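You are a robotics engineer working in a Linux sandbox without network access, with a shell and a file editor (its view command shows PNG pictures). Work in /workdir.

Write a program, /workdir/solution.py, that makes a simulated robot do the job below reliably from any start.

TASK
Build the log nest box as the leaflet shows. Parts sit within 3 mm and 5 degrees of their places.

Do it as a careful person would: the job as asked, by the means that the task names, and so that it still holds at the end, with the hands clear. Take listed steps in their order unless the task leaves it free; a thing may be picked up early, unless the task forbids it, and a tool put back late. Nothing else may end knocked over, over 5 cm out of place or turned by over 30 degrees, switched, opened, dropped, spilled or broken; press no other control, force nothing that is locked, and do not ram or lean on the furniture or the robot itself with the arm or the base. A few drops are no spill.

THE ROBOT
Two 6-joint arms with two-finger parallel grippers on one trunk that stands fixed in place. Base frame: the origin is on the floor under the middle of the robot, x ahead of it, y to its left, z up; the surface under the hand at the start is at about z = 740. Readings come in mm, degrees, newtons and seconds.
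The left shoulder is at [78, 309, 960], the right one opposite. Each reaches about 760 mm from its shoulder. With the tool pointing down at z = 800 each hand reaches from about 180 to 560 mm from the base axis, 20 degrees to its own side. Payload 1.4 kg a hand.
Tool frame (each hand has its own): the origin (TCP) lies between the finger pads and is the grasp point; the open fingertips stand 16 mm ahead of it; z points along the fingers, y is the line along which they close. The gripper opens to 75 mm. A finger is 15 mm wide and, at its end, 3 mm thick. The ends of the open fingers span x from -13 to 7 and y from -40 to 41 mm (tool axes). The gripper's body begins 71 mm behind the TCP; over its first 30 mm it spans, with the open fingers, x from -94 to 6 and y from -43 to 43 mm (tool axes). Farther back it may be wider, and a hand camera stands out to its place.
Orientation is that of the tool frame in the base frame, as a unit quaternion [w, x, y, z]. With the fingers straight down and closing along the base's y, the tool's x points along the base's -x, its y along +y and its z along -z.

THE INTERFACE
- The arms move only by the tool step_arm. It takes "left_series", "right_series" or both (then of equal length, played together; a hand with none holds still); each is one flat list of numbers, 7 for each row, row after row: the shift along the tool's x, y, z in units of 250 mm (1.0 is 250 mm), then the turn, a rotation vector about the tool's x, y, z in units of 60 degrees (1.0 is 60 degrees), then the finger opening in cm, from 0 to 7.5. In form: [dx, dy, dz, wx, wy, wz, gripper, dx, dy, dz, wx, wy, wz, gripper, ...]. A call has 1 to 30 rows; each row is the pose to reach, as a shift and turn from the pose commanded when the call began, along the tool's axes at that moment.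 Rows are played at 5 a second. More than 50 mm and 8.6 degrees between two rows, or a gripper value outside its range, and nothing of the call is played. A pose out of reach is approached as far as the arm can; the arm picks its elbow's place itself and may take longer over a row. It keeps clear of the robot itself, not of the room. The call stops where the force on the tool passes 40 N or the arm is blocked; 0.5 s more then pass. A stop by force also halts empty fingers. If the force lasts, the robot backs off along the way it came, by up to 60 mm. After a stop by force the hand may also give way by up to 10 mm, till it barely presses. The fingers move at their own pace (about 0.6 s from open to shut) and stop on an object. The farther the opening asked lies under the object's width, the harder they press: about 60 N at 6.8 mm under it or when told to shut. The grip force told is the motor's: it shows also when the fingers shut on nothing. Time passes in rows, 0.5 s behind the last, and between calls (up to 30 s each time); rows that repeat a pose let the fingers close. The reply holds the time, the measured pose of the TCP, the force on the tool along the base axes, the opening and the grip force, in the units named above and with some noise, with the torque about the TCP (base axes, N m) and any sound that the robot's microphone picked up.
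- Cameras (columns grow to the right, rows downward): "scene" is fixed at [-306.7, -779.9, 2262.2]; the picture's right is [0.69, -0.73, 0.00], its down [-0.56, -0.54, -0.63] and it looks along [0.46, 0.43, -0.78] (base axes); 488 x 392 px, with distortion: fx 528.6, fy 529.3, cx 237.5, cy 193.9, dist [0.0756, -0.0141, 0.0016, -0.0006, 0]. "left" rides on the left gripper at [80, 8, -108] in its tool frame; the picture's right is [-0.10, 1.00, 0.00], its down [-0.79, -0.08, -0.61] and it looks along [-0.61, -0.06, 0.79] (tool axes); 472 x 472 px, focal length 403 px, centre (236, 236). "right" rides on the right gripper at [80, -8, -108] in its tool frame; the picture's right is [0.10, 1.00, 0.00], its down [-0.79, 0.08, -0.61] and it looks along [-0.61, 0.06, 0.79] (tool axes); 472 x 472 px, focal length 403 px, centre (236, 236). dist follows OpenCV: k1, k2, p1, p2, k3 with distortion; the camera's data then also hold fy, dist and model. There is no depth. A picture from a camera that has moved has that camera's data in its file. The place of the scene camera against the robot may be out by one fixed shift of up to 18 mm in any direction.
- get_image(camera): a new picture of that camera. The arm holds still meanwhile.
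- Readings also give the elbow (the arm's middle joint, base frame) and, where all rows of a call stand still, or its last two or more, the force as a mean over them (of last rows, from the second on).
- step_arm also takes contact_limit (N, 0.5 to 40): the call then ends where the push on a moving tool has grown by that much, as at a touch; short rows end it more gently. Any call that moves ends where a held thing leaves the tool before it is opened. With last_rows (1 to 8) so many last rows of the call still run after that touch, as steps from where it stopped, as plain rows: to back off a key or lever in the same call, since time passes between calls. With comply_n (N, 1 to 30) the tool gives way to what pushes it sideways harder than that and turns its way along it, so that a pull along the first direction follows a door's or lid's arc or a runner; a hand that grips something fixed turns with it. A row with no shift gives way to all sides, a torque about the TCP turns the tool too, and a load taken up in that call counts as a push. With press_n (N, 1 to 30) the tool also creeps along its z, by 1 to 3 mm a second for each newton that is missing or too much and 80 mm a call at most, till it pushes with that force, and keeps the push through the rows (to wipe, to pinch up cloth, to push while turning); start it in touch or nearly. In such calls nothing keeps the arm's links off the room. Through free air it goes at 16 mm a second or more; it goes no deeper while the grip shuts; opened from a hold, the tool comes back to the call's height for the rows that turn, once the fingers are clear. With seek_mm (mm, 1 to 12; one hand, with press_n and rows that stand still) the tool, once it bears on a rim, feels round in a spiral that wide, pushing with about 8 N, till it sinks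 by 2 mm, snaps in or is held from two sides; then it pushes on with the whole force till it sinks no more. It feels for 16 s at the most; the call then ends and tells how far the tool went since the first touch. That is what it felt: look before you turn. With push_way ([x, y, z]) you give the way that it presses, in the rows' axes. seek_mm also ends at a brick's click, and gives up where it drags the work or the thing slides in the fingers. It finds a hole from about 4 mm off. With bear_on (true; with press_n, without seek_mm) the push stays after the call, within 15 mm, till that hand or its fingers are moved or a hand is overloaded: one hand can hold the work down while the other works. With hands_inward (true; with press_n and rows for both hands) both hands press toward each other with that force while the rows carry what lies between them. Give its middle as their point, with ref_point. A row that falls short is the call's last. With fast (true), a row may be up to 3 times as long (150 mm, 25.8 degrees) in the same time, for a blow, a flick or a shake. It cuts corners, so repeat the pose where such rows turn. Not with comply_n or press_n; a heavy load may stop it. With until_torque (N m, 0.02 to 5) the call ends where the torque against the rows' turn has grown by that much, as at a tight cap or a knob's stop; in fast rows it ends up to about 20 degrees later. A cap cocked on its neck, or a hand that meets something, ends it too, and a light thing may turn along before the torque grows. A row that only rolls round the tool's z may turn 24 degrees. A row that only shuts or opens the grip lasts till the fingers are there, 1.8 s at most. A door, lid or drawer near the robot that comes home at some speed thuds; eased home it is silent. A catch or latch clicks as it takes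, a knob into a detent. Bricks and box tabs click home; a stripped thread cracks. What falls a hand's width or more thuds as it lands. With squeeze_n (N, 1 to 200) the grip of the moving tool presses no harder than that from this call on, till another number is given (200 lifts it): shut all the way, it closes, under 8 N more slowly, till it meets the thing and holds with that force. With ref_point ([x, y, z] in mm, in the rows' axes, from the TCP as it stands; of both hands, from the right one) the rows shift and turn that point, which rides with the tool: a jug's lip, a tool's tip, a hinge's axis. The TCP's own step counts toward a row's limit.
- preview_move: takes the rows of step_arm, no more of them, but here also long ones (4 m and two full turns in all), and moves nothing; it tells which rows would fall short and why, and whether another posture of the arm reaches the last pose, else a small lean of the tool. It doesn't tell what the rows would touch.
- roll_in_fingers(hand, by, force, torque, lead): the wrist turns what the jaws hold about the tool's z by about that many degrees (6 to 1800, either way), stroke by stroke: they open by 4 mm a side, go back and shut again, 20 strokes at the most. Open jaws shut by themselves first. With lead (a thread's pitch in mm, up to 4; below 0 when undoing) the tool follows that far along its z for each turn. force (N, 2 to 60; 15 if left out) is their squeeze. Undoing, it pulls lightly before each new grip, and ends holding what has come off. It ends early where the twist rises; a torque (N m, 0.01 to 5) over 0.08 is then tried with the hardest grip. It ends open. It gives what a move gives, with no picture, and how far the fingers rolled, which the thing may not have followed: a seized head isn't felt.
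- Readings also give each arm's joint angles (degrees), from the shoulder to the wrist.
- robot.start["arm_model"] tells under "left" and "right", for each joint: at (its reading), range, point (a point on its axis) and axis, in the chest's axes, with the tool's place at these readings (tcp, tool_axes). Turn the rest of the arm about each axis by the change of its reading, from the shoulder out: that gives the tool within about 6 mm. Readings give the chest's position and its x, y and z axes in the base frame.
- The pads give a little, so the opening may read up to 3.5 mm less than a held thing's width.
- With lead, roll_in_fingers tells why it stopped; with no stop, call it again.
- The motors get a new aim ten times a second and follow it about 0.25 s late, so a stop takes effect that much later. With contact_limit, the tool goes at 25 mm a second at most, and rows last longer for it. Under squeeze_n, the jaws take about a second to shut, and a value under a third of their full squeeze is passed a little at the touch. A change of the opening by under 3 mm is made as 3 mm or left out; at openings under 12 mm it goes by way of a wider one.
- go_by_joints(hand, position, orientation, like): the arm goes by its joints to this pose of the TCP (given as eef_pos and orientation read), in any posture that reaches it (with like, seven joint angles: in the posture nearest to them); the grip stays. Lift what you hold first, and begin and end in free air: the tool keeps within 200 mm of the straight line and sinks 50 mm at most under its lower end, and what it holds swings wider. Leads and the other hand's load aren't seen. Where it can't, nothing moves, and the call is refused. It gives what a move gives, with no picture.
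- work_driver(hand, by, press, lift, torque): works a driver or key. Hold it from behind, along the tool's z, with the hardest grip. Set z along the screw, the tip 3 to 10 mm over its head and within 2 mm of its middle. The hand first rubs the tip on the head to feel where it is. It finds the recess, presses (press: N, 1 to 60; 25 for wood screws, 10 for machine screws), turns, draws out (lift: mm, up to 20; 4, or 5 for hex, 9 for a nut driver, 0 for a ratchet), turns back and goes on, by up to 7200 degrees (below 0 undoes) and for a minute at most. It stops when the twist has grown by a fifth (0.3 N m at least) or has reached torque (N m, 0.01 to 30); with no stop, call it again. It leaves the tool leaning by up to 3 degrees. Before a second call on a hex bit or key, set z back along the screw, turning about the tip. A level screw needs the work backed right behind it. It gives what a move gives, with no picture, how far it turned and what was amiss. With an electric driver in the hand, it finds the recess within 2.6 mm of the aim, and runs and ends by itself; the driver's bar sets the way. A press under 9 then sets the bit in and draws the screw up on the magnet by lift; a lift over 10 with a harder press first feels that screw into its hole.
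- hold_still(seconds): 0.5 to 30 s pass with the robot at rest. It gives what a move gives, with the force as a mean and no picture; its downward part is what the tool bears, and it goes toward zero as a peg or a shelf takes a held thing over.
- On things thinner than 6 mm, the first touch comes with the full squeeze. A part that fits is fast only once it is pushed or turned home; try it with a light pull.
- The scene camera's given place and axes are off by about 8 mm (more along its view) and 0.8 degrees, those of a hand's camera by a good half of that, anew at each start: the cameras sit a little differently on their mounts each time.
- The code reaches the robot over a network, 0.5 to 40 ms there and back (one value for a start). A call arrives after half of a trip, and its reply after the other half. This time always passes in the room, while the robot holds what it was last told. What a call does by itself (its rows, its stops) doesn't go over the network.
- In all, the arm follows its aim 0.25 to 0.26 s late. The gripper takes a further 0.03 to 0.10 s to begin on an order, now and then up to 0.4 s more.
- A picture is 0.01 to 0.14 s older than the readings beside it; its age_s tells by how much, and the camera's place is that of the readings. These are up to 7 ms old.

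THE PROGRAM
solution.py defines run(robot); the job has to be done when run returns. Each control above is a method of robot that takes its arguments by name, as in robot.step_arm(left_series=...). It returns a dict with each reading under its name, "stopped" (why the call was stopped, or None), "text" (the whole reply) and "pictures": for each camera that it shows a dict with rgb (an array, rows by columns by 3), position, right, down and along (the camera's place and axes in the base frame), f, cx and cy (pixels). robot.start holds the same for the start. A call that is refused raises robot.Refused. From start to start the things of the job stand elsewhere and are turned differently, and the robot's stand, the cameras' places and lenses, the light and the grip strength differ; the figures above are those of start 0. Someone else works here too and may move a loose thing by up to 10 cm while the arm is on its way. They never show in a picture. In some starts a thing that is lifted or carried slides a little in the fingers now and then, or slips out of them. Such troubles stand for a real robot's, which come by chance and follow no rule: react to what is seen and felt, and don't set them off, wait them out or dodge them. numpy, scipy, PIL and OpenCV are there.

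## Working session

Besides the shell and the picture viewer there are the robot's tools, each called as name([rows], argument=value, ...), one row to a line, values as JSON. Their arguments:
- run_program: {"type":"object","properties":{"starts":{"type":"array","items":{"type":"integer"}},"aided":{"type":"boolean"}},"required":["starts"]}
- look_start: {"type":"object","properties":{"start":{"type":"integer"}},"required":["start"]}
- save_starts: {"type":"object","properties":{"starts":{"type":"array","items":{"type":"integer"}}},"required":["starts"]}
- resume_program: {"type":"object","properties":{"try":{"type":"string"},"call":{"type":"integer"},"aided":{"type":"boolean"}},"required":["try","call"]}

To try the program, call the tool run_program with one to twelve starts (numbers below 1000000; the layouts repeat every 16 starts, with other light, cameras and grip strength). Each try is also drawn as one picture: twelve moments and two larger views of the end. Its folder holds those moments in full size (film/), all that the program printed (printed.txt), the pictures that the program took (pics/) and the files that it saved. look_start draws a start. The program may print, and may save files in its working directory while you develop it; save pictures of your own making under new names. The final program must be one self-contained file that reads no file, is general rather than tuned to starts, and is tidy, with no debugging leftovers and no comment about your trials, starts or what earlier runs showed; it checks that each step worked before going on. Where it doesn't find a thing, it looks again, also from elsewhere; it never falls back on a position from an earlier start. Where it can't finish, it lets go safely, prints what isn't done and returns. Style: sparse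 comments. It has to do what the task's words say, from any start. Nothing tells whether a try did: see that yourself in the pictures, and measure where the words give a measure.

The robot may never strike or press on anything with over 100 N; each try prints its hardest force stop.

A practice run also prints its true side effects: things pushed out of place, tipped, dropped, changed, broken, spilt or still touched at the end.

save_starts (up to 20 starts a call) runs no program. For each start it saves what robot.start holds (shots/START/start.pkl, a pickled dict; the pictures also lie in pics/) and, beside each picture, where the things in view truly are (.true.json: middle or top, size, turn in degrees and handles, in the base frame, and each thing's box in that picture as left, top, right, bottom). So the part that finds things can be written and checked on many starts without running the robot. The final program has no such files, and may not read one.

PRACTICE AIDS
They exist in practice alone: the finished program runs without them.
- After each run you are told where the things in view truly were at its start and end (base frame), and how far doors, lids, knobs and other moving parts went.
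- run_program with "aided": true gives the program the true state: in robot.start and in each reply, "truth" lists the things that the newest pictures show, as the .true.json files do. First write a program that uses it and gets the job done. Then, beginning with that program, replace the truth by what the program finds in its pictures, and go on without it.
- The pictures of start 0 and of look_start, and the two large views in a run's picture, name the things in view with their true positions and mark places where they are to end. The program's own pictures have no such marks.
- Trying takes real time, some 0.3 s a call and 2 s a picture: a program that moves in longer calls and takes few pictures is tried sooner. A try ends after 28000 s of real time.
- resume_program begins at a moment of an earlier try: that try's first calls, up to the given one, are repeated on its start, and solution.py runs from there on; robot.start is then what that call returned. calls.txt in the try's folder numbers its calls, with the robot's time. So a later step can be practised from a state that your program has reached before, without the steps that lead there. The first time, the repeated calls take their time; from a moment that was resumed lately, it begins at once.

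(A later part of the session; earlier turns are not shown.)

```bash
cd /workdir && cat src/b_view.py
```

```text
# ---------------------------------------------------------------- pictures

# Outline of a finger as the hand camera sees it: tool x, y outward from its pad, tool z.
FINGER = np.array([[-56.33, 2.57, -42.78], [-7.82, -0.19, 12.49], [6.19, 0.38, 16.25], [6.33, 2.81, 14.73],
                   [6.55, 7.45, -12.39], [6.76, 24.93, -54.9], [6.92, 24.74, -63.97]])
# How well a pixel's colour (columns) agrees with an expected colour (rows).
AGREEMENT = np.array([[1, 0, 0, 0, 0, 0.5], [0, 1, 0.6, 0.1, 0, 0.4], [0, 0.3, 1, 0.5, 0, 0.4],
                      [0, 0, 0.5, 1, 0, 0.3], [0, 0, 0, 0, 1, 0.4]], np.float32)
GAMMA = 2.2
CHROMA = np.array([[-0.28, 0.23], [0.1, -0.25], [0.2, -0.1], [0.55, 0], [-0.38, -0.06]])


def chroma_of(rgb):
    level = np.log(np.maximum(rgb, 0) + 4)
    return level[..., [0, 2]] - level[..., 1:2]


class Camera:
    """A hand camera: where it sits on the tool, and its colour cast."""

    def __init__(self, side):
        along, right = np.array([-0.6085, -0.059 * side, 0.7914]), np.array([-0.0965 * side, 0.9953, 0])
        along /= norm(along)
        right -= along * (along @ right)
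        right /= norm(right)
        self.side = side
        self.drawing = pose(np.array([right, np.cross(along, right), along]).T, (80, 7.7 * side, -107.7))
        self.mount = self.drawing
        self.cast_sum, self.cast_weight = np.zeros(2), 1e-3

    def colours(self, rgb):
        chroma = chroma_of(cv2.GaussianBlur(rgb, (0, 0), 0.8))
        offsets = chroma[::4, ::4].reshape(-1, 2) - CHROMA[BLUE]
        near = offsets[norm(offsets - self.cast_sum / self.cast_weight) < 0.14]
        if len(near) > 1500:
            self.cast_sum = self.cast_sum + np.median(near, 0) * len(near)
            self.cast_weight += len(near)
        u, v = np.moveaxis(chroma - self.cast_sum / self.cast_weight, 2, 0)
        hue, strength = np.arctan2(-v, u) / RAD, np.hypot(u, v)
        colour = np.full(u.shape, OTHER, np.uint8)
        colour[(v - u > 0.33) & (v > 0.08)] = BLUE
        colour[(hue > 45) & (hue < 115) & (strength > 0.08)] = WOOD
        colour[(hue > 0) & (hue <= 45) & (strength > 0.1)] = BROWN
        colour[(hue > -30) & (hue <= 16) & (strength > 0.32)] = RED
        colour[(u < -0.17) & (v < 0.07)] = GREEN
        return colour

    def finger_edges(self, view, opening, mount):
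        lines = []
        for s in (-1, 1):
            outline = (FINGER + [0, opening / 2, 0]) * [1, s, 1]
            lines += zip(outline, outline[1:], (22, 4, 1, 8, 16, 2))
        lines.append((*np.array([[10.22, self.side * (opening / 2 + y), -66.35] for y in (-30, 2)]), 12))
        uv, normal = [], []
        for a, b, n in lines:
            uv.append(view.pixels(apply(inv(mount), a + (b - a) * (np.arange(n)[:, None] + 0.5) / n)))
            d = np.diff(view.pixels(apply(inv(mount), np.array([a, b]))), axis=0)[0]
            normal += [np.array([d[1], -d[0]]) / norm(d)] * n
        return np.vstack(uv), np.array(normal)

    def calibrate(self, shots):
        """Find the true mount from the fingers' edges in some (view, opening) pairs."""
        spread, x = np.array([2.2, 2.2, 4.5, 0.46, 0.46, 0.46]), np.zeros(6)
        for stage, reach in enumerate((40, 40, 20, 6, 4, 3, 2)):
            rates, strengths = [], []
            for view, opening in shots:
                def edges(at):
                    return self.finger_edges(view, opening, self.drawing @ from_twist(at * spread))
                uv, normal = edges(x)
                rates.append(np.array([((edges(x + 0.1 * e)[0] - uv) * normal).sum(1) * 10 for e in np.eye(6)]).T)
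                level = np.log(view.profiles(uv, normal, reach + 1).clip(0) + 25)
                strengths.append(norm(level[:, 4:] - level[:, :-4]) * view.contains(uv)[:, None])
            rate, strength = np.vstack(rates), np.vstack(strengths)
            if stage < 3:
                strength, step = cv2.GaussianBlur(np.minimum(strength, 0.35), (17, 1), 4), np.zeros(6)
                for width in (1, 0.4, 0.15):
                    tries = np.vstack([step, step + RNG.normal(size=(3000, 6)) * width])
                    where = np.clip((tries @ rate.T + reach) * 2 + 0.5, 0, 4 * reach).astype(int)
                    score = strength[np.arange(len(rate)), where].sum(1) - 0.05 * ((tries + x) ** 2).sum(1)
                    step = tries[score.argmax()]
            else:
                miss, height = peaks(strength, strength[:, 1:-1].argmax(1) + 1)
                weight = np.clip(height / 0.3, 0, 1) * (height > 0.1) / (1 + (4 * miss / reach) ** 2) / (reach / 2) ** 2
                step = np.linalg.solve(rate.T @ (rate * weight[:, None]) + np.eye(6), rate.T @ (weight * miss) - x)
            x = x + step
        self.mount = self.drawing @ from_twist(x * spread)

    def hidden(self, view, opening):
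        """The pixels that the gripper covers."""
        outline = np.vstack([1.5 * FINGER[0] - 0.5 * FINGER[1], FINGER, [7, 25, -75]]) + [0, opening / 2, 0]
        rack = np.array([[10.2, opening / 2 + y, z] for y, z in ((-39, -66.3), (25, -66.3), (25, -90), (-39, -90))])
        body = np.array([[0, y, z] for y, z in ((-60, -68), (60, -68), (60, -100), (-60, -100))])
        mask = np.zeros(view.rgb.shape[:2], np.uint8)
        for corners in (outline, outline * [1, -1, 1], rack * [1, self.side, 1], body):
            cv2.fillPoly(mask, [view.pixels(apply(inv(self.mount), corners)).round().astype(np.int32)], 1)
        return grow(mask, 4)


def grow(mask, radius):
    return cv2.dilate(mask.astype(np.uint8), np.ones((2 * radius + 1,) * 2, np.uint8)) > 0


def opened(mask, rows, columns):
    return cv2.morphologyEx(mask.astype(np.uint8), cv2.MORPH_OPEN, np.ones((rows, columns), np.uint8))


def peaks(strength, index):
    """Offset from the middle, in pixels, and height of one peak in each row of half-pixel steps."""
    rows = np.arange(len(index))
    a, b, c = (strength[rows, index + k] for k in (-1, 0, 1))
    fraction = np.clip(0.5 * (a - c) / (a - 2 * b + c - 1e-9), -1, 1)
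    return (index + fraction - (strength.shape[1] - 1) / 2) / 2, b


class Edges:
    """Points on visible edges: their body, place on it, pixel, normal, and the colours on both sides."""

    def __init__(self, **fields):
        self.__dict__.update(fields)

    def __getitem__(self, which):
        return Edges(**{name: values[which] for name, values in vars(self).items()})

    def __len__(self):
        return len(self.body)


class View:
    """One picture. Bodies are given to it as (shape, pose in the camera's frame) pairs."""

    def __init__(self, picture, camera, opening):
        self.rgb = picture["rgb"].astype(np.float32)
        self.focal, self.middle = picture["f"], np.array([picture["cx"], picture["cy"]]) - 0.5
        self.last = np.array(self.rgb.shape[1::-1]) - 1
        self.colour = camera.colours(self.rgb)
        self.hidden = camera.hidden(self, opening)
        self.hidden[[0, -1]] = self.hidden[:, [0, -1]] = True
        self.maps, self.eye, self.quality = {}, None, 0.0

    def pixels(self, points):
        return points[..., :2] / np.maximum(points[..., 2:], 1) * self.focal + self.middle

    def rays(self, uv):
        return np.c_[(uv - self.middle) / self.focal, np.ones(len(uv))]

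    def contains(self, uv):
        return ((uv > 4) & (uv < self.last - 4)).all(-1)

    def lookup(self, image, uv):
        index = np.clip(uv + 0.5, 0, self.last).astype(int)
        return image[index[..., 1], index[..., 0]]

    def shows(self, uv):
        return self.contains(uv) & ~self.lookup(self.hidden, uv)

    def outline(self, bodies):
        mask = np.zeros(self.colour.shape, np.uint8)
        for shape, m in bodies:
            for _, corners, _ in shape.pieces:
                points = apply(m, corners)
                if points[:, 2].min() > 1:
                    cv2.fillConvexPoly(mask, cv2.convexHull(self.pixels(points).round().astype(np.int32)), 1)
        return mask > 0

    def cast(self, uv, bodies):
        """Depth, body, colour and surface normal that each pixel should show."""
        rays, n = self.rays(uv), len(uv)
        depth, owner, colour, normal = np.full(n, 1e5), np.full(n, -1), np.full(n, BLUE), np.zeros((n, 3))

        def within(corners, among):
            box_uv, u, v = self.pixels(corners), uv[among, 0], uv[among, 1]
            (u0, v0), (u1, v1) = box_uv.min(0), box_uv.max(0)
            return among[(u >= u0) & (u <= u1) & (v >= v0) & (v <= v1)]

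        for b, (shape, m) in enumerate(bodies):
            near = within(apply(m, shape.corners), np.arange(n))
            for piece_colour, corners, planes in shape.pieces if len(near) else ():
                i = within(apply(m, corners), near)
                facing = planes[:, :3] @ m[:3, :3].T
                slope = facing @ rays[i].T
                t = (facing @ m[:3, 3] - planes[:, 3])[:, None] / (slope + 1e-12)
                entries = np.where(slope < 0, t, -1e9)
                entry = entries.max(0)
                hit = (entry < np.where(slope < 0, 1e9, t).min(0)) & (entry > 0) & (entry < depth[i])
                j = i[hit]
                depth[j], owner[j], colour[j], normal[j] = entry[hit], b, piece_colour, facing[entries[:, hit].argmax(0)]
        return depth, owner, colour, normal

    def edges(self, bodies, which, step=5.0):
        body, local, ends = [], [], []
        for b in which:
            shape, m = bodies[b]
            seen = ((inv(m)[:3, 3] - shape.edges[:, :1]) * shape.edges[:, 2:]).sum(2).max(1) > 0
            body += [b] * seen.sum()
            local.append(shape.edges[seen, :2])
            ends.append(apply(m, local[-1]))
        body, local, ends = np.array(body, int), np.vstack(local), np.vstack(ends)
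        run = np.diff(self.pixels(ends), axis=1)[:, 0]
        length = np.minimum(norm(run), 500) * (ends[..., 2].min(1) > 15)
        step = max(step, length.sum() / 9000)
        count = np.where(length > 4, np.maximum(length / step, 1), 0).astype(int)
        e = np.repeat(np.arange(len(count)), count)
        t = ((np.arange(len(e)) - np.repeat(np.cumsum(count) - count, count) + 0.5) / count[e])[:, None]
        points = ends[e, 0] * (1 - t) + ends[e, 1] * t
        found = Edges(body=body[e], local=local[e, 0] * (1 - t) + local[e, 1] * t, points=points, uv=self.pixels(points),
                      normal=run[e, ::-1] * [-1, 1] / norm(run[e])[:, None],
                      lengthwise=np.abs(local[e, 0, 0] - local[e, 1, 0]) > 1.5, line=e)
        found = found[self.shows(found.uv)]
        found = found[self.cast(found.uv, bodies)[0] > found.points[:, 2] - 0.4]
        sides = np.array([-1, 1])[:, None, None] * found.normal
        depth, owner, _, facing = self.cast((found.uv + 0.3 * sides).reshape(-1, 2), bodies)
        behind, owner, facing = depth.reshape(2, -1) - found.points[:, 2], owner.reshape(2, -1), facing.reshape(2, -1, 3)
        parallel = (facing[0] * facing[1]).sum(1)
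        crease = (owner[0] != owner[1]) | (parallel < 0.9) | (np.abs(((behind[1] - behind[0])[:, None] * facing[0] * self.rays(found.uv)).sum(1)) > 2)
        found = found[(owner == found.body).any(0) & crease]
        sides = np.array([-1, 1])[:, None, None] * found.normal
        _, owner, colour, _ = self.cast((found.uv + 2.5 * sides).reshape(-1, 2), bodies)
        found.owner, found.colour = owner.reshape(2, -1).T, colour.reshape(2, -1).T
        found.border = found.colour[:, 0] != found.colour[:, 1]
        found.share = np.bincount(found.line)[found.line] ** -0.5 * np.where(found.border, 1, 0.7)
        return found

    def motion(self, points, frame):
        """Pixel motion of points per unit of twist in a frame, both given in the camera's frame."""
        z = points[:, 2]
        rate = np.zeros((len(z), 2, 3))
        rate[:, 0, 0] = rate[:, 1, 1] = 1
        rate[:, :, 2] = -points[:, :2] / z[:, None]
        rate = rate @ frame[:3, :3] * (self.focal / z)[:, None, None]
        return np.concatenate([rate, np.cross(apply(inv(frame), points)[:, None], rate) * RAD], 2)

    def profiles(self, uv, normal, reach):
        offsets, total = np.arange(-reach, reach + 0.01, 0.5)[None, :, None], 0
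        for aside in (-1.3, 0, 1.3):
            at = ((uv + aside * normal[:, ::-1] * [1, -1])[:, None] + normal[:, None] * offsets).astype(np.float32)
            total = total + cv2.remap(self.rgb, at[..., 0], at[..., 1], cv2.INTER_CUBIC, borderMode=cv2.BORDER_REPLICATE)
        return total / 3

    def crossings(self, edges, uv, reach):
        """Offsets along each point's normal, and weights that are above zero where an edge crosses there."""
        profile = self.profiles(uv, edges.normal, reach + 2)
        level = cv2.blur(profile.mean(2), (15, 1))[:, 3:-4, None].clip(0) + 1
        light = profile.clip(0) ** GAMMA
        strength = norm((light[:, 5:-2] - light[:, 2:-5]) / (GAMMA * level ** (GAMMA - 1)))
        expected = CHROMA[edges.colour[:, 1]] - CHROMA[edges.colour[:, 0]]
        chroma = chroma_of(profile)
        change = (chroma[:, 7:] - chroma[:, :-7])[:, 1:-1]
        along = (change * expected[:, None]).sum(2) / ((expected ** 2).sum(1)[:, None] + 1e-9)
        fitting = np.clip(np.where(edges.border[:, None], along / 0.3, 2.2 - norm(change) / 0.22), 0, 1)
        a, b, c = strength[:, :-2], strength[:, 1:-1], strength[:, 2:]
        offsets = (np.arange(b.shape[1]) - (b.shape[1] - 1) / 2 + np.clip(0.5 * (a - c) / (a - 2 * b + c - 1e-9), -1, 1)) / 2
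        return offsets, (b >= c) * (b > a) * np.clip((b - 4) / 20, 0, 1) * fitting

    def match(self, edges, uv, reach):
        """Offset along the normal of the picture's edge next to each point, and a weight for it."""
        offsets, weight = self.crossings(edges, uv, reach)
        best = np.arange(len(uv)), (weight * np.exp(-0.5 * (offsets / (0.6 * reach)) ** 2)).argmax(1)
        return offsets[best], weight[best]

    def lock(self, edges, motion, covariance, start=np.zeros(6), reach=24):
        """Edge matching from many starting points; gives the best twist and its score, with 1 for a perfect fit."""
        keep = np.argsort(-edges.share * RNG.uniform(0.2, 1, len(edges)))[:320]
        edges, motion, root = edges[keep], motion[keep], square_root(covariance)
        uv, across = edges.uv + motion @ start, (motion * edges.normal[:, :, None]).sum(1)
        offsets, weight = self.crossings(edges, uv, reach)
        weight = weight * self.shows(uv[:, None] + offsets[..., None] * edges.normal[:, None]) * edges.share[:, None]
        top = np.arange(len(uv))[:, None], np.argsort(-weight * (1 - np.abs(offsets) / reach / 3))[:, :2 + reach // 3]
        offsets, weight = np.float32(offsets[top] + (across @ start)[:, None]).T[:, None], np.float32(weight[top]).T[:, None]
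        rate = across @ root
        squares = (rate[:, :, None] * rate[:, None]).reshape(-1, 36)
        stiffness = (edges.share @ squares).reshape(6, 6) / edges.share.sum()
        best = np.array([np.linalg.lstsq(root, start, rcond=1e-4)[0]])
        for widths in ((reach / 12, reach / 5, reach / 2), (1.5, reach / 6)):
            spreads = [square_root(np.linalg.inv(np.eye(6) / 2 + stiffness / w ** 2)) for w in widths]
            x = np.vstack([best, *(best[0] + RNG.normal(size=(reach, 6)) @ s.T for s in spreads)])
            for blur in (2.0, 1.5, 1.2, 0.9, 0.9, 0.8):
                miss = offsets - np.float32(x @ rate.T)
                pulls = weight * np.exp(-0.5 * (miss / blur) ** 2)
                score, pulls = pulls.max(0).sum(1) - 0.5 * (x * x).sum(1), pulls / blur ** 2
                best = x[[score.argmax()]]
                x = x + np.linalg.solve(np.eye(6) + (pulls.sum(0) @ squares).reshape(-1, 6, 6),
                                        ((pulls * miss).sum(0) @ rate - x)[..., None])[..., 0]
        return root @ best[0], score.max() / (edges.share.sum() + 5)

    def evidence(self, blur):
        """Blurred maps: five of colour agreement, then four of edge strength by direction."""
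        if not self.maps:
            level = np.log(cv2.GaussianBlur(self.rgb, (0, 0), 0.7) + 20)
            dx, dy = cv2.Sobel(level, -1, 1, 0, scale=1 / 8), cv2.Sobel(level, -1, 0, 1, scale=1 / 8)
            xx, xy, yy = (cv2.transform(a * b, np.ones((1, 3))) for a, b in ((dx, dx), (dx, dy), (dy, dy)))
            slopes = [np.minimum(np.sqrt(np.abs(s)) / 0.07, 1) for s in (xx, (xx + yy) / 2 + xy, yy, (xx + yy) / 2 - xy)]
            self.maps[0] = np.array([*AGREEMENT[:, self.colour], *slopes])
            self.maps[0][:, self.hidden] = np.float32([0.6] * 5 + [0.35] * 4)[:, None]
        if blur not in self.maps:
            self.maps[blur] = np.array([cv2.blur(m, (blur, blur)) for m in self.maps[0]])
        return self.maps[blur]

    def search(self, edges, motion, covariance, tries=400):
        """The twist, out of a Gaussian, under which the edges fit best: a random search, coarse to fine."""
        keep = RNG.permutation(len(edges))[:330]
        edges, motion = edges[keep], motion[keep]
        root = square_root(covariance)
        motion, b = motion @ root, edges.border
        across = (motion * edges.normal[:, :, None]).sum(1)
        stiffness = across.T @ across / len(edges)
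        direction = np.round(np.arctan2(edges.normal[:, 1], edges.normal[:, 0]) / RAD / 45).astype(int) % 4
        layer = np.r_[5 + direction, edges.colour[b, 0], edges.colour[b, 1]]
        uv = np.vstack([edges.uv, (edges.uv - 2.5 * edges.normal)[b], (edges.uv + 2.5 * edges.normal)[b]])
        motion = np.vstack([motion, motion[b], motion[b]]).reshape(-1, 6).T.astype(np.float32)
        best, width = np.zeros(6), 1.3 * np.sqrt(np.linalg.eigvalsh(stiffness)[-1])
        for stage in itertools.count():
            maps = self.evidence(13 if width > 9 else 5 if width > 2.5 else 0)
            weight = np.r_[np.full(len(edges), 0.3 if width > 9 else 1), np.ones(2 * b.sum())]
            spread = np.linalg.cholesky(np.linalg.inv(np.eye(6) * (1 + stage) / 1.7 + stiffness / width ** 2 * (stage > 0)))
            x = np.vstack([best, best + RNG.normal(size=(tries * (3 if width > 9 else 1), 6)) @ spread.T])
            at = uv.astype(np.float32) + (x.astype(np.float32) @ motion).reshape(len(x), -1, 2)
            at = np.clip(at + 0.5, 0, self.last.astype(np.float32)).astype(np.int32)
            score = maps[layer, at[..., 1], at[..., 0]] @ weight / (weight.sum() + 30) - 0.003 * (x * x).sum(1)
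            top = np.argsort(-score)[:6]
            top = top[norm((x[top] - x[top[0]]) @ across.T) / np.sqrt(len(edges)) < width]
            best, width = x[top].mean(0), width * 0.45
            if width < 0.5:
                return root @ best

    def refine(self, edges, motion, covariance, start):
        """Robust least squares on the edges; gives the offsets and the normal equations."""
        rate, x = (motion * edges.normal[:, :, None]).sum(1), start
        for reach in (4, 2.5, 2):
            miss, weight = self.match(edges, edges.uv + motion @ x, reach)
            miss = miss + rate @ x
            for _ in range(2):
                w = weight / (1 + ((miss - rate @ x) / (reach / 3)) ** 2) * np.where(edges.border, 0.6, 0.3)
                information, pull = rate.T @ (rate * w[:, None]), rate.T @ (w * miss)
                x = covariance @ np.linalg.solve(np.eye(len(x)) + information @ covariance, pull)
        edges.good = (np.abs(miss - rate @ x) < 1.3) & (weight > 0.25)
        return x, information, pull

    def agreement(self, edges, moved=0):
        """Per edge point, how well the colours on its two sides agree with those expected."""
        at = (edges.uv + moved)[:, None] + 2.5 * np.array([-1, 1])[:, None] * edges.normal[:, None]
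        return np.where(self.shows(at), AGREEMENT[edges.colour, self.lookup(self.colour, at)], np.nan)
```

```bash
cd /workdir && cat src/c_world.py
```

```text
# ---------------------------------------------------------------- the world model

WOBBLE = np.array([1.6, 1.6, 1.6, 0.3, 0.3, 0.3])
ARM_SPREAD = np.r_[WOBBLE, [3, 3, 3, 0.5, 0.5, 0.5], [2, 2, 2, 0.4, 0.4, 0.4],
                   np.repeat([1.3, 0.6, 0.6, 0.3, 0.3], 6), [0.05] * 6, [0.4] * 3]
BACKLASH = np.array([0.18, 0.05, 0.02, 0, 0.08, 0.03])
CELL, GRID_ORIGIN, GRID_SIZE = 10.0, np.array([50.0, -900]), (95, 180)


def error_terms(side, q, lag):
    """Twists of the tool that make up the gap between its read pose and its true one."""
    *joints, tool = chain(side, q)
    rates, base = jacobian(side, q), adjoint(inv(tool) @ pose(None, axis_of(side)))
    waves = [np.ones(6), np.sin(q * RAD), np.cos(q * RAD), np.sin(2 * q * RAD), np.cos(2 * q * RAD), lag]
    load = [(joints[5][:3, 3] + 90 * tool[:3, 2] - j[:3, 3]) @ joints[0][:3, 0] / 300 for j in joints[1:4]]
    return np.hstack([np.eye(6), base, np.eye(6), *(rates * w for w in waves), rates[:, 1:4] * load])


def depth_in(cells):
    return np.minimum(cv2.distanceTransform(np.uint8(cells), cv2.DIST_L2, 5), 99) * CELL


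def flat_spread(m, mm, degrees):
    """Covariance, in a part's own axes, of its sliding and turning on the table."""
    axes = np.kron(np.eye(2), m[:3, :3].T)
    return axes @ np.diag(np.array([mm, mm, 0.02, 0.02, 0.02, degrees]) ** 2) @ axes.T


class Part:
    """Its parent is None on the table, else the floor that it is built on or the hand that holds it."""

    def __init__(self, kind, local, roll=0):
        self.kind, self.shape, self.local, self.roll = kind, SHAPES[kind], local, roll
        self.parent, self.seat, self.hole, self.tries, self.likely = None, None, np.zeros(2), 0, False
        self.seen, self.quality, self.play, self.shunned, self.handy = 0, 0.0, None, [], False

    @property
    def pose(self):
        return self.local if self.parent is None else self.parent.pose @ self.local

    @property
    def middle(self):
        return apply(self.pose, self.shape.centre)

    @property
    def rest(self):
        return resting(self.kind, self.roll)

    @property
    def grasps(self):
        return GRASPS[self.kind, self.roll]

    def laid(self, m):
        """The pose on the table under a pose."""
        return on_table(*apply(m, self.shape.centre)[:2], heading(m)) @ self.rest


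class World:
    """A Kalman filter over the errors of both arms and the poses of all parts."""

    def __init__(self):
        self.parts, self.leads, self.upset = [], [], False
        self.errors = {side: np.r_[np.zeros(48), -BACKLASH, 0.15, 0.05, 0.05] for side in SIDE.values()}
        self.covariance = np.diag(np.tile(ARM_SPREAD, 2) ** 2)
        self.cells = GRID_ORIGIN + CELL * (np.indices(GRID_SIZE).transpose(1, 2, 0) + 0.5)
        self.blue, self.foreign, self.searched, self.inland, self.leaflet = np.zeros((5, *GRID_SIZE))

    def arm_slots(self, side):
        return np.arange(len(ARM_SPREAD)) + len(ARM_SPREAD) * (side < 0)

    def slots(self, part):
        return 2 * len(ARM_SPREAD) + 6 * self.parts.index(part) + np.arange(6)

    def link_of(self, part, hand):
        """How the filter's state moves a part in the eyes of a hand's camera, leaving out that hand's own error."""
        link, holder = np.zeros((6, len(self.covariance))), part.parent
        link[np.arange(6), self.slots(part)] = 1
        if holder is not hand and isinstance(holder, Hand):
            link[:, self.arm_slots(holder.side)] = adjoint(inv(part.local)) @ error_terms(holder.side, holder.joints, holder.lag)
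        return link

    def spread_of(self, part, hand=None):
        link = self.link_of(part, hand)
        return link @ self.covariance @ link.T

    def loosen(self, part, covariance):
        self.covariance[np.ix_(*[self.slots(part)] * 2)] += covariance

    def put(self, part, parent, local, covariance, play=None):
        if part not in self.parts:
            self.parts.append(part)
            self.covariance = np.pad(self.covariance, (0, 6))
        part.parent, part.local, part.play = parent, local, play
        self.covariance[self.slots(part)] = self.covariance[:, self.slots(part)] = 0
        self.loosen(part, covariance)

    def lose(self, part):
        self.searched[norm(self.cells - part.middle[:2]) < 200] = 0
        self.covariance = np.delete(np.delete(self.covariance, self.slots(part), 0), self.slots(part), 1)
        self.parts.remove(part)
        if part.seat:
            part.seat.part = None
        self.upset = True

    def travelled(self, side, degrees):
        """The unexplained share of an arm's error fades as the arm moves on."""
        kept, i = np.exp(-degrees / 40), self.arm_slots(side)[:6]
        self.errors[side][:6] *= kept
        self.covariance[i] *= kept
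        self.covariance[:, i] *= kept
        self.covariance[i, i] += (1 - kept ** 2) * WOBBLE ** 2

    def loose(self, kind=None):
        return [p for p in self.parts if p.parent is None and kind in (None, p.kind)]

    def carries(self, part):
        return any(p.parent is part for p in self.parts)

    def missing(self):
        return [kind for kind, n in KIT.items() if sum(p.kind == kind for p in self.parts) < n]

    def observe(self, hand, view):
        """Fit a picture from a hand's camera, update what it shows and add what is new in it."""
        for part in self.loose():
            self.loosen(part, flat_spread(part.local, 0.15, 0.08))
        self.fit(hand, view)
        self.find_new(hand, view)

    def tool_spread(self, hand):
        terms = error_terms(hand.side, hand.joints, hand.lag)
        return terms @ self.covariance[np.ix_(*[self.arm_slots(hand.side)] * 2)] @ terms.T

    def fit(self, hand, view, new=None, new_pose=None):
        """Update the filter from the edges of all parts in sight, or from those of one new part."""
        tool, mount = hand.pose, hand.camera.mount
        view.eye = tool @ mount
        parts = [p for p in self.parts if self.in_sight(view, p) or p is new]
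        floor = next((p.parent for p in parts if isinstance(p.parent, Part)), None)
        parts += [floor] * (floor is not None and floor not in parts)
        local = {p: new_pose if p is new else p.local for p in parts}
        held = np.array([p.parent is hand for p in parts])

        def bodies():
            frames = {None: inv(tool @ mount), hand: inv(mount)}
            if floor:
                frames[floor] = frames[None] @ local[floor]
            return [(p.shape, (frames[p.parent] if p.parent in frames else frames[None] @ p.parent.pose) @ local[p]) for p in parts]

        def visible():
            return view.edges(bodies(), [parts.index(new)] if new else range(len(parts)))

        for part in () if new else self.parts:
            part.seen = 0
        if not parts:
            return
        edges = visible()
        if not new:
            sure = ~held & [p.play is None and np.trace(self.spread_of(p)[:3, :3]) < 9 or p is floor for p in parts]
            fixed = edges[(sure if sure[edges.body].sum() > 60 else ~held)[edges.body]]
            if len(fixed) > 15:
                tool = tool @ self.locate(hand, view, fixed)
                edges = visible()
            placed = bodies()
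            for part in parts:
                if part.parent is None and not self.recheck(view, part, parts, placed, edges, local):
                    if not self.carries(part):
                        self.lose(part)
                        return self.fit(hand, view)
                elif part.play is not None:
                    b = parts.index(part)
                    local[part] = local[part] @ self.follow(hand, view, part, edges[edges.body == b], placed[b][1])
            edges = visible()
        if len(edges) < 10:
            return

        placed, size = bodies(), 6 + 6 * len(parts)
        motion, link = np.zeros((len(edges), 2, size)), np.zeros((size, len(self.covariance)))
        link[:6, self.arm_slots(hand.side)] = error_terms(hand.side, hand.joints, hand.lag)
        motion[:, :, :6] = -view.motion(edges.points, inv(mount)) * ~held[edges.body, None, None]
        for b, part in enumerate(parts):
            link[6 + 6 * b:12 + 6 * b] = self.link_of(part, hand)
            moves = np.array([p is part or p.parent is part for p in parts])[edges.body]
            motion[moves, :, 6 + 6 * b:12 + 6 * b] = view.motion(edges.points[moves], placed[b][1])
        start = np.r_[to_twist(inv(hand.pose) @ tool), *(to_twist(inv(p.local) @ local[p]) for p in parts)]
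        edges.uv = edges.uv - motion @ start
        shared = self.covariance @ link.T
        spread = link @ shared + np.diag(np.r_[0.2 * WOBBLE, np.zeros(size - 6)] ** 2)
        x, information, pull = view.refine(edges, motion, spread, start)
        for b, part in enumerate(parts):
            mine = edges.body == b
            if mine.any():
                part.seen, part.quality = mine.sum(), edges.good[mine].mean()
        quality = edges.good[edges.border].mean() if edges.border.any() else 0
        view.quality = view.quality if new else quality
        strays = [p for p in parts if p.parent is None and p.seen > 35 and p.quality < 0.4 and not self.carries(p)]
        if strays and not new:
            self.lose(min(strays, key=lambda p: p.quality))
            return self.fit(hand, view)
        if quality > 0.5:
            view.eye = hand.pose @ from_twist(x[:6]) @ mount
            gain = shared @ np.linalg.inv(np.eye(size) + information @ spread)
            self.correct(gain @ pull, gain @ information @ shared.T)

    def locate(self, hand, view, edges):
        """The shift of the tool that fits the edges of things at rest; where none does, it is sought farther off."""
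        motion, spread = -view.motion(edges.points, inv(hand.camera.mount)), self.tool_spread(hand) + np.diag((0.7 * WOBBLE) ** 2)
        twist, score = view.lock(edges, motion, spread, view.search(edges, motion, spread), 15)
        if score < 0.35 and (np.bincount(edges.body) > 20).sum() > 2:
            wider = np.diag((8 * WOBBLE) ** 2)
            other, better = view.lock(edges, motion, wider, view.search(edges, motion, wider, 1000), 15)
            note('locate %.2f %.2f' % (score, better), other)  #D
            if better > score + 0.15:
                self.covariance[np.ix_(*[self.arm_slots(hand.side)[:6]] * 2)] += wider
                twist = other
        return from_twist(twist)

    def correct(self, change, certainty):
        for side in SIDE.values():
            self.errors[side] += change[self.arm_slots(side)]
        for part in self.parts:
            part.local = part.local @ from_twist(change[self.slots(part)])
        self.covariance -= (certainty + certainty.T) / 2

    @staticmethod
    def in_sight(view, part):
        points = apply(inv(view.eye) @ part.pose, part.shape.skin[::4])
        return ((points[:, 2] > 10) & (points[:, 2] < 750) & (np.abs(view.pixels(points) - view.middle) < 265).all(1)).any()

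    def recheck(self, view, part, parts, placed, edges, local):
        """Search for a part near where it is believed to be; False if it is not there."""
        b = parts.index(part)
        rides = np.array([p is part or p.parent is part for p in parts])
        mine = edges[rides[edges.body]]
        if len(mine) < 12:
            return True
        motion, spread = view.motion(mine.points, placed[b][1]), self.spread_of(part)

        def agreement(twist):
            values = view.agreement(mine, motion @ twist)
            own = np.isin(mine.owner, np.flatnonzero(rides)) & ~np.isnan(values)
            beside = ~own & mine.border[:, None] & ~np.isnan(values)
            return min((values[own].sum() + 4) / (own.sum() + 4), 0.2 + (values[beside].sum() + 8) / (beside.sum() + 8))

        twist = np.zeros(6)
        if np.sqrt(np.trace(spread[:3, :3])) > 2.5:
            twist = view.search(mine, motion, spread, 250)
        if agreement(twist) < 0.72:
            wider = flat_spread(part.local, 9, 5)
            other = view.search(mine, motion, spread + wider, 250)
            if agreement(other) > max(0.78, agreement(twist) + 0.1):
                self.loosen(part, wider)
                twist = other
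            elif agreement(twist) < 0.55:
                return False
        if twist.any():
            twist = view.lock(mine, motion, self.spread_of(part), twist, 6)[0]
        local[part] = local[part] @ from_twist(twist)
        return True

    def follow(self, hand, view, part, edges, at):
        """The shift of a held or newly built part, which may have slipped within its play."""
        if len(edges) < 20:
            return np.eye(4)
        motion, spread = view.motion(edges.points, at), self.spread_of(part, hand)
        twist, stayed = view.lock(edges, motion, spread, reach=int(np.clip(5 * np.sqrt(np.trace(spread[:3, :3])), 9, 24)))
        other, slipped = view.lock(edges, motion, spread + part.play, reach=30)
        note('follow', part.kind, '%.2f %.2f' % (stayed, slipped), twist, other) if slipped > stayed + 0.03 else 0  #D
        if slipped > stayed + 0.05:
            self.loosen(part, part.play / 4 + np.outer(other, other))
        return from_twist(other if slipped > stayed + 0.05 else twist)

    def bodies(self, view):
        return [(p.shape, inv(view.eye) @ p.pose) for p in self.parts if self.in_sight(view, p)]

    def find_new(self, hand, view):
        """Explain the pixels of a part's colour that no known part covers."""
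        covered = grow(view.outline(self.bodies(view)), 4) | view.hidden
        blue = cv2.erode(((view.colour == BLUE) & ~view.hidden).astype(np.uint8), np.ones((7, 7), np.uint8))
        table = np.zeros_like(blue)
        if blue.any():
            cv2.fillConvexPoly(table, cv2.convexHull(cv2.findNonZero(blue)), 1)
        todo = (view.colour != BLUE) & (view.colour != OTHER) & ~covered & grow(table, 6)
        for _ in range(12):
            count, labels, stats, _ = cv2.connectedComponentsWithStats(opened(todo, 5, 5))
            if count < 2 or stats[1:, 4].max() < 350:
                break
            blob = labels == 1 + stats[1:, 4].argmax()
            found = self.identify(hand, view, blob, todo, covered) if (grow(blob, 8) & (blue > 0)).sum() > 30 else None
            if not found:
                todo &= ~blob
                continue
            part, seen_at, sure = found
            taken = grow(view.outline([(part.shape, inv(view.eye) @ seen_at)]), 4)
            todo &= ~(taken if (taken & blob).sum() > 150 else blob)
            same = [p for p in self.leads if norm(p.middle - part.middle) < 30]
            again = part.likely and part.kind in self.missing() and any(
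                p.likely and (p.kind, p.roll) == (part.kind, part.roll) and self.overlap(part, p) > 0.2 for p in same)
            if (sure or again) and all(self.overlap(part, p) < 0.15 for p in self.parts):
                self.put(part, None, part.local, flat_spread(part.local, 40, 10))
                self.fit(hand, view, part, seen_at)
                covered |= taken
            elif part.likely or not any(p.likely for p in same):
                part.tries = max([p.tries for p in same], default=0)
                self.leads = [p for p in self.leads if p not in same] + [part]
        self.leads = [p for p in self.leads if not self.disproved(view, p)]
        self.note_table(view, covered)
        for part in self.loose("gable"):
            self.note_hole(view, part)

    def disproved(self, view, lead):
        """Whether the place of an unsure sighting is bare, or taken by a known part."""
        points = apply(inv(view.eye) @ lead.pose, lead.shape.inner)
        bare = view.shows(view.pixels(points)) & (view.lookup(view.colour, view.pixels(points)) == BLUE) & (points[:, 2] > 30)
        return bare.mean() > 0.6 or any(p.shape.distance(apply(inv(p.pose), lead.middle)) < 10 for p in self.parts)

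    @staticmethod
    def overlap(a, b):
        return (b.shape.distance(apply(inv(b.pose) @ a.pose, a.shape.inner)) < -1).mean()

    def identify(self, hand, view, blob, todo, covered):
        """The part that best explains a blob, its pose as seen, and whether enough of it shows to be sure."""
        share, eye = np.bincount(view.colour[blob], minlength=6) / blob.sum(), view.eye
        kinds = (["long", "short", "gable"] * int(share[WOOD] > 0.3) + ["floor"] * int(share[BROWN] > 0.25)
                 + ["ridge"] * int(share[RED] > 0.3) + ["roof"] * int(share[GREEN] > 0.1))
        fresh = AGREEMENT[:, view.colour] * todo
        fresh[:, covered] = 0.45
        around = np.where(covered, 0.5, view.colour == BLUE)
        seeds = view.rays(np.argwhere(blob)[RNG.integers(blob.sum(), size=900), ::-1]) @ eye[:3, :3].T
        bodies, tool_spread, results = self.bodies(view), self.tool_spread(hand), []
        for kind, roll in [(kind, roll) for kind in kinds for roll in ROLLS[kind]]:
            if KIT[kind] == 1 and kind not in self.missing() or roll and not self.upset:
                continue
            shape, rest = SHAPES[kind], resting(kind, roll)
            height = TABLE + apply(rest, shape.centre)[2] * 1.3
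            spots = eye[:2, 3] + seeds[:, :2] * (height - eye[2, 3]) / np.minimum(seeds[:, 2:], -0.2)
            if np.median(norm(spots - eye[:2, 3])) > 520:
                continue
            m = self.guess(view, inv(eye), shape, rest, spots, fresh, around)
            carry = adjoint(inv(m) @ hand.pose)
            score, seen_at, likely, whole = self.judge(view, bodies, kind, m, carry @ tool_spread @ carry.T)
            ray = seen_at[:3, 3] - eye[:3, 3]
            x, y, _ = eye[:3, 3] + ray * (m[2, 3] - eye[2, 3]) / ray[2]
            flat = shift(x, y, m[2, 3]) @ turn("z", heading(seen_at)) @ pose(rest[:3, :3])
            results.append((score, Part(kind, flat, roll), seen_at, whole))
            results[-1][1].likely = likely
        results.sort(key=lambda r: -r[0])
        if not results or results[0][0] <= 0:
            return None
        score, part, seen_at, whole = results[0]
        return part, seen_at, whole and all(r[0] < 0.85 * score or not (r[3] or part.kind == "gable") for r in results[1:])

    @staticmethod
    def guess(view, back, shape, rest, spots, fresh, around):
        points, n = apply(rest, np.vstack([shape.inner, shape.outer])), len(shape.inner)
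        tries = np.c_[spots + RNG.normal(size=spots.shape) * shape.size[1] / 5, RNG.uniform(0, 360, len(spots))]
        for spread in (1, 0.6, 0.3, 0):
            c, s = np.cos(tries[:, 2:] * RAD), np.sin(tries[:, 2:] * RAD)
            world = np.stack([tries[:, :1] + c * points[:, 0] - s * points[:, 1],
                              tries[:, 1:2] + s * points[:, 0] + c * points[:, 1], TABLE + points[:, 2] + 0 * c], -1)
            at = np.clip(view.pixels(apply(back, world)) + 0.5, 0, view.last).astype(int)
            score = (fresh[shape.inner_colour, at[:, :n, 1], at[:, :n, 0]].mean(1)
                     + 0.5 * around[at[:, n:, 1], at[:, n:, 0]].mean(1))
            top = np.repeat(np.argsort(-score)[:8], 35)
            along, aside, yaw = (RNG.normal(size=(len(top), 3)) * [22, 4 + shape.size[1] / 12, 6] * spread).T
            along[::35] = aside[::35] = yaw[::35] = 0
            tries = tries[top] + np.c_[along * c[top, 0] - aside * s[top, 0], along * s[top, 0] + aside * c[top, 0], yaw]
        return on_table(*tries[0]) @ rest

    @staticmethod
    def judge(view, bodies, kind, m, doubt):
        """Fit a guessed part to the picture; gives a score, the pose, and whether it is likely and is sure."""
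        shape, back, guessed = SHAPES[kind], inv(view.eye), m
        spread = flat_spread(m, 6, 3) + doubt + np.diag([5, 0, 0, 0, 0, 0.0]) ** 2
        for stage in range(2):
            edges = view.edges(bodies + [(shape, back @ m)], [len(bodies)], 4)
            if edges.border.sum() < 15:
                return 0, m, False, False
            motion = view.motion(edges.points, back @ m)
            twist = view.search(edges, motion, spread, 150) if stage == 0 else to_twist(inv(guessed) @ m)
            edges.uv = edges.uv - stage * motion @ twist
            twist = view.refine(edges, motion, spread, twist)[0]
            m = guessed @ from_twist(twist)
        agreement, good, border = view.agreement(edges, motion @ twist), edges.good, edges.border
        own = np.nanmean(np.r_[agreement[edges.owner == len(bodies)], 0])
        beside = np.nanmean(np.r_[agreement[edges.owner != len(bodies)], 0])
        score = (good[border].sum() - 2 * (~good[border]).sum()) + 0.5 * (good[~border].sum() - (~good[~border]).sum())
        if kind in ("floor", "roof", "gable"):
            eye = inv(back @ m)[:3, 3]
            side_on = abs(eye[1]) > 0.2 * norm(eye) and view.contains(view.pixels(apply(back @ m, shape.skin))).mean() > 0.9
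            ends = (good[border].sum() > 50 and min((good & (edges.lengthwise == w)).sum() for w in (True, False)) > 8
                    and (side_on or kind != "gable"))
        else:
            tips = [border & ~edges.lengthwise & (s * edges.local[:, 0] > shape.size[0] / 2 - 2) for s in (-1, 1)]
            ends = all((good & (agreement > 0.45).all(1))[tip].sum() >= max(2, 0.5 * tip.sum()) for tip in tips)
        likely = ends and own > 0.8 and beside > 0.55 and good[border].mean() > 0.72 and good[border].sum() > 30
        whole = likely and beside > 0.72 and good[border].mean() > 0.78 and good[border].sum() > 35
        'DBG' in globals() and DBG.append((kind, own, beside, good[border].sum(), good[border].mean(), good[~border].mean() if (~border).any() else 0, score, ends))  #D
        return (max(score, 1) if own > 0.7 and beside > 0.55 else 0), m, likely, whole

    def note_table(self, view, covered):
        """Map the table: how far each cell lies from its edge, and how deep in the leaflet that stands at its back."""
        points = apply(inv(view.eye), np.dstack([self.cells, np.full(GRID_SIZE, TABLE)]))
        uv = view.pixels(points)
        shown = view.shows(uv) & (points[..., 2] > 30) & (points[..., 2] < 600)
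        covered, blue = view.lookup(covered, uv), view.lookup(view.colour, uv) == BLUE
        self.searched += shown * np.where(covered, 0.35, 1) * np.where(points[..., 2] < 450, 1, 0.5)
        self.blue += (shown & ~covered) * np.where(blue, 1, -0.5)
        self.foreign = np.where(shown & ~covered, np.where(blue, 0, self.foreign + 1), self.foreign)
        count, labels, stats, _ = cv2.connectedComponentsWithStats(opened(self.blue > 0, 3, 3))
        top = np.zeros(GRID_SIZE, np.uint8)
        if count > 1:
            cv2.fillConvexPoly(top, cv2.convexHull(cv2.findNonZero(np.uint8(labels == 1 + stats[1:, 4].argmax()))), 1)
        back = (self.cells[..., 0] > 580) & (np.abs(self.cells[..., 1]) < 650) & ~self.footprints((p.shape, p.pose) for p in self.parts)
        broad = opened(((self.foreign > 0) | (self.blue == 0)) & back, 7, 29)
        self.inland, self.leaflet = depth_in(top), depth_in(broad) - depth_in(1 - broad)

    def clear_of_leaflet(self, points, margin):
        return (self.leaflet[self.cell_of(points)] < 0.25 * (points[..., 2] - TABLE) - margin).all(-1)

    def footprints(self, bodies):
        taken = np.zeros(GRID_SIZE, np.uint8)
        for shape, m in bodies:
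            corners = (apply(m, shape.corners)[:, 1::-1] - GRID_ORIGIN[::-1]) / CELL - 0.5
            cv2.fillConvexPoly(taken, cv2.convexHull((corners * 16).astype(np.int32)), 1, shift=4)
        return taken > 0

    def cell_of(self, points):
        index = np.clip((points[..., :2] - GRID_ORIGIN) / CELL, 0, np.array(GRID_SIZE) - 1).astype(int)
        return index[..., 0], index[..., 1]

    def note_hole(self, view, gable):
        """Gather evidence of the entrance hole: edges round its rim on the face that shows."""
        m = inv(view.eye) @ gable.pose
        eye = inv(m)[:3, 3] - [0, 0, 29]
        angle = np.arange(24) * 15 * RAD
        rim = [apply(m, np.c_[r * np.cos(angle), np.full(24, 9 * np.sign(eye[1])), 29 + r * np.sin(angle)]) for r in (14, 15)]
        uv = view.pixels(rim[0])
        shown = view.shows(uv) & (np.abs(view.cast(uv, self.bodies(view))[0] - rim[0][:, 2]) < 3)
        facing = abs(eye[1]) / norm(eye)
        if shown.sum() >= 16 and facing > 0.25:
            normal = view.pixels(rim[1]) - uv
            level = np.log(view.profiles(uv, normal / norm(normal)[:, None], 3).clip(0) + 20)[shown]
            weight = facing * 300 / norm(eye)
            gable.hole += weight * np.array([np.median(norm(level[:, 4:] - level[:, :-4]).max(1)), 1])
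```

```bash
cd /workdir && cat src/d_hand.py
```

```text
# ---------------------------------------------------------------- arms

FRICTION = np.array([0.25, 0.8, 0.45, 0.35, 0.3, 0.4])
STIFFNESS = np.array([80, 80, 80, 10, 10, 10.0]) * 1000 * RAD


def lattice(xs, ys, zs, step=17):
    """Points on the surface of a box."""
    points = box(*(np.linspace(a, b, int((b - a) / step) + 2) for a, b in (xs, ys, zs)))
    return points[((points == points.min(0)) | (points == points.max(0))).any(1)]


FINGER_POINTS = np.array([(x, y, z) for z, back, thick in ((16, -6, 3), (6, -13, 4.5), (-4, -22, 6), (-14, -31, 8),
                                                           (-28, -43, 14), (-43, -56, 20), (-60, -68, 25))
                          for x in np.linspace(back, 6.5, 2 - back // 20) for y in (0, thick)])
BODY_PIECES = (lattice((-94, 10), (-46, 46), (-101, -66)), lattice((-85, 5), (-42, 42), (-190, -120), 35),
               lattice((70, 108), (-26, 26), (-136, -98)))
BODY_POINTS = np.vstack(BODY_PIECES)
HAND_SHAPES = [Shape([(OTHER, points)]) for points in (FINGER_POINTS, FINGER_POINTS * [1, -1, 1], *BODY_PIECES)]


def hand_points(opening):
    finger = FINGER_POINTS + [0, opening / 2, 0]
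    return np.vstack([finger, finger * [1, -1, 1], BODY_POINTS])


HAND_CORNERS = Shape([(OTHER, hand_points(75))]).corners


def hand_bodies(tool, opening):
    """A gripper as (shape, pose) bodies."""
    return [(shape, tool @ shift(y=s * opening / 2)) for shape, s in zip(HAND_SHAPES, (1, -1, 0, 0, 0))]


def between(a, b, step=12):
    """Poses along the straight way from a to b, without a."""
    twist = to_twist(inv(a) @ b)
    n = int(max(norm(twist[:3]) / step, norm(twist[3:]) * 3 / step)) + 1
    return [a @ from_twist(twist * (i + 1) / n) for i in range(n)]


def polar(side, bearing, radius, height, pitch=0):
    return pose(None, axis_of(side) * [1, 1, 0]) @ turn("z", bearing * side) @ shift(radius, 0, height) @ turn("y", -pitch) @ DOWN


class Stopped(Exception):
    """A move did not run to its end."""


class Hand:
    """An arm with its gripper and camera. Poses given to it are true poses, not read ones."""

    def __init__(self, robot, name, world):
        self.robot, self.name, self.side, self.world = robot, name, SIDE[name], world
        self.camera, self.held, self.view, self.other = Camera(self.side), None, None, None
        self.aim, self.grip, self.sag, self.joints = None, 75.0, np.array([0, 0.15, 0.12, 0, 0, 0]), None
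        self.adrift = True
        self.home = inverse(self.side, polar(self.side, 22, 215, 1000))
        self.read(robot.start)

    def read(self, reply):
        self.reading = pose(Rotation.from_quat(np.roll(reply[self.name + "_orientation"], -1)).as_matrix(),
                            reply[self.name + "_eef_pos"])
        self.opening, joints = reply[self.name + "_gripper_width"], inverse(self.side, self.reading)
        if np.isnan(joints).any():
            joints = np.delete(reply[self.name + "_joint angles"], 2)
        if self.joints is not None:
            self.world.travelled(self.side, np.abs(joints - self.joints).sum())
        self.joints = joints
        self.aim = joints if self.aim is None else self.aim
        self.lag = np.clip((self.aim + self.sag - joints) / FRICTION, -1, 1)

    def error(self, q, lag):
        return from_twist(error_terms(self.side, q, lag) @ self.world.errors[self.side])

    @property
    def pose(self):
        return self.reading @ self.error(self.joints, self.lag)

    @property
    def parked(self):
        return np.abs(self.joints - self.home).max() < 5

    def pose_at(self, q):
        return forward(self.side, q) @ self.error(q, np.zeros(6))

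    def solve(self, tool, near=None):
        """Joint readings that put the tool truly at a pose; NaN where there are none."""
        q = inverse(self.side, tool) if near is None else near
        if np.isnan(q).any():
            q = inverse(self.side, shift(*(axis_of(self.side) - tool[:3, 3]) * 0.05) @ tool)
        for _ in range(2):
            if not np.isnan(q).any():
                q = inverse(self.side, tool @ inv(self.error(q, np.zeros(6))))
        return q

    def jump(self, q):
        """An absolute move, after which the commanded pose is known exactly."""
        q = np.clip(q, JOINT_MIN - 1.5, JOINT_MAX + 1.5)
        m = forward(self.side, q)
        reply = self.robot.go_by_joints(hand=self.name, position=m[:3, 3].tolist(), like=np.insert(q, 2, 0).tolist(),
                                        orientation=np.roll(Rotation.from_matrix(m[:3, :3]).as_quat(), 1).tolist())
        self.aim, self.adrift = q, bool(reply["stopped"])
        self.read(reply)

    def play(self, path, grip=None, pace=1.0, **options):
        """Run through joint commands, adding rows where the steps are too long."""
        self.grip = self.grip if grip is None else grip
        rows, last = [], self.aim
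        for q in np.clip(np.reshape(path, (-1, 6)), JOINT_MIN - 2, JOINT_MAX + 2):
            for n in itertools.count(1):
                steps = [last + (q - last) * i / n for i in range(n + 1)]
                poses = [forward(self.side, s) for s in steps]
                moves = [to_twist(inv(a) @ b) for a, b in zip(poses, poses[1:])]
                if all(norm(t[:3]) < 48 * pace and norm(t[3:]) < 8.3 * pace for t in moves):
                    break
            rows, last = rows + steps[1:], q
        for i in range(0, len(rows), 30):
            back, chunk = inv(forward(self.side, self.aim)), rows[i:i + 30]
            series = [[*to_twist(back @ forward(self.side, q)) / np.repeat([250, 60], 3), self.grip / 10] for q in chunk]
            reply = self.robot.step_arm(**{self.name + "_series": np.ravel(series).tolist()}, **options)
            amiss = reply["stopped"] or "out of reach" in reply["text"]
            self.aim, self.adrift = chunk[-1], self.adrift or bool(amiss)
            self.read(reply)
            note('SHORT', reply["text"][reply["text"].find("out of reach"):][:160]) if amiss else 0  #D
            if reply["stopped"] or amiss and np.abs(self.joints - self.aim).max() > 1.5:
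                self.aim = self.joints
            if reply["stopped"]:
                raise Stopped(reply["stopped"])

    def dither(self, q, size=2.1, rows=7):
        """A fading shiver that leaves each joint in the middle of its friction band."""
        swings = np.linspace(size, 1.0, rows) * (-1) ** np.arange(rows)
        return [q - self.sag + FRICTION * [1, 1, -1, 1, 1, 1] * s for s in swings] + [q - self.sag]

    def settle(self, path, grip=None, pace=1.0):
        self.play([q - self.sag for q in path] + self.dither(path[-1]), grip, pace)
        miss = self.joints - path[-1]
        if np.abs(miss).max() < 2 and not self.adrift:
            self.sag = self.sag + miss - 0.75 * np.clip(miss, -0.3, 0.3)

    def line(self, goal, step=12, start=None):
        """Joint path of a straight move, as far as it is within reach."""
        path, q = [], self.joints
        for m in between(self.pose if start is None else start, goal, step):
            q = self.solve(m, q)
            if joint_room(q) < -3:
                break
            path.append(q)
        return path

    def leading(self, path, least=0.12):
        """Commands that lead a slow path by the joints' friction."""
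        steps = np.diff([self.joints, *path], axis=0)
        return list(path - self.sag + FRICTION * np.clip(steps / least, -1, 1)) if path else []

    def glide(self, goal, step=12, grip=None):
        self.play(self.leading(self.line(goal, step)), grip)

    def give(self, force):
        """Change of the joint commands that makes the tool push with a force in newtons."""
        return jacobian(self.side, self.joints)[:3].T @ (self.reading[:3, :3].T @ force) / RAD / STIFFNESS

    def fingers(self, grip, **options):
        self.play([self.aim], grip, **options)

    def snap(self):
        return self.robot.get_image(camera=self.name)["pictures"][self.name]

    def look(self, picture=None):
        self.view = View(picture or self.snap(), self.camera, self.opening)
        if not self.other.parked:
            self.view.hidden |= self.other.covers(self.view, self.pose @ self.camera.mount)
        self.world.observe(self, self.view)
        self.view.maps = {}

    def covers(self, view, eye):
        """The pixels of another camera's picture that this gripper and wrist cover."""
        return grow(view.outline([(shape, inv(eye) @ m) for shape, m in hand_bodies(self.pose, self.opening)]), 5)
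```

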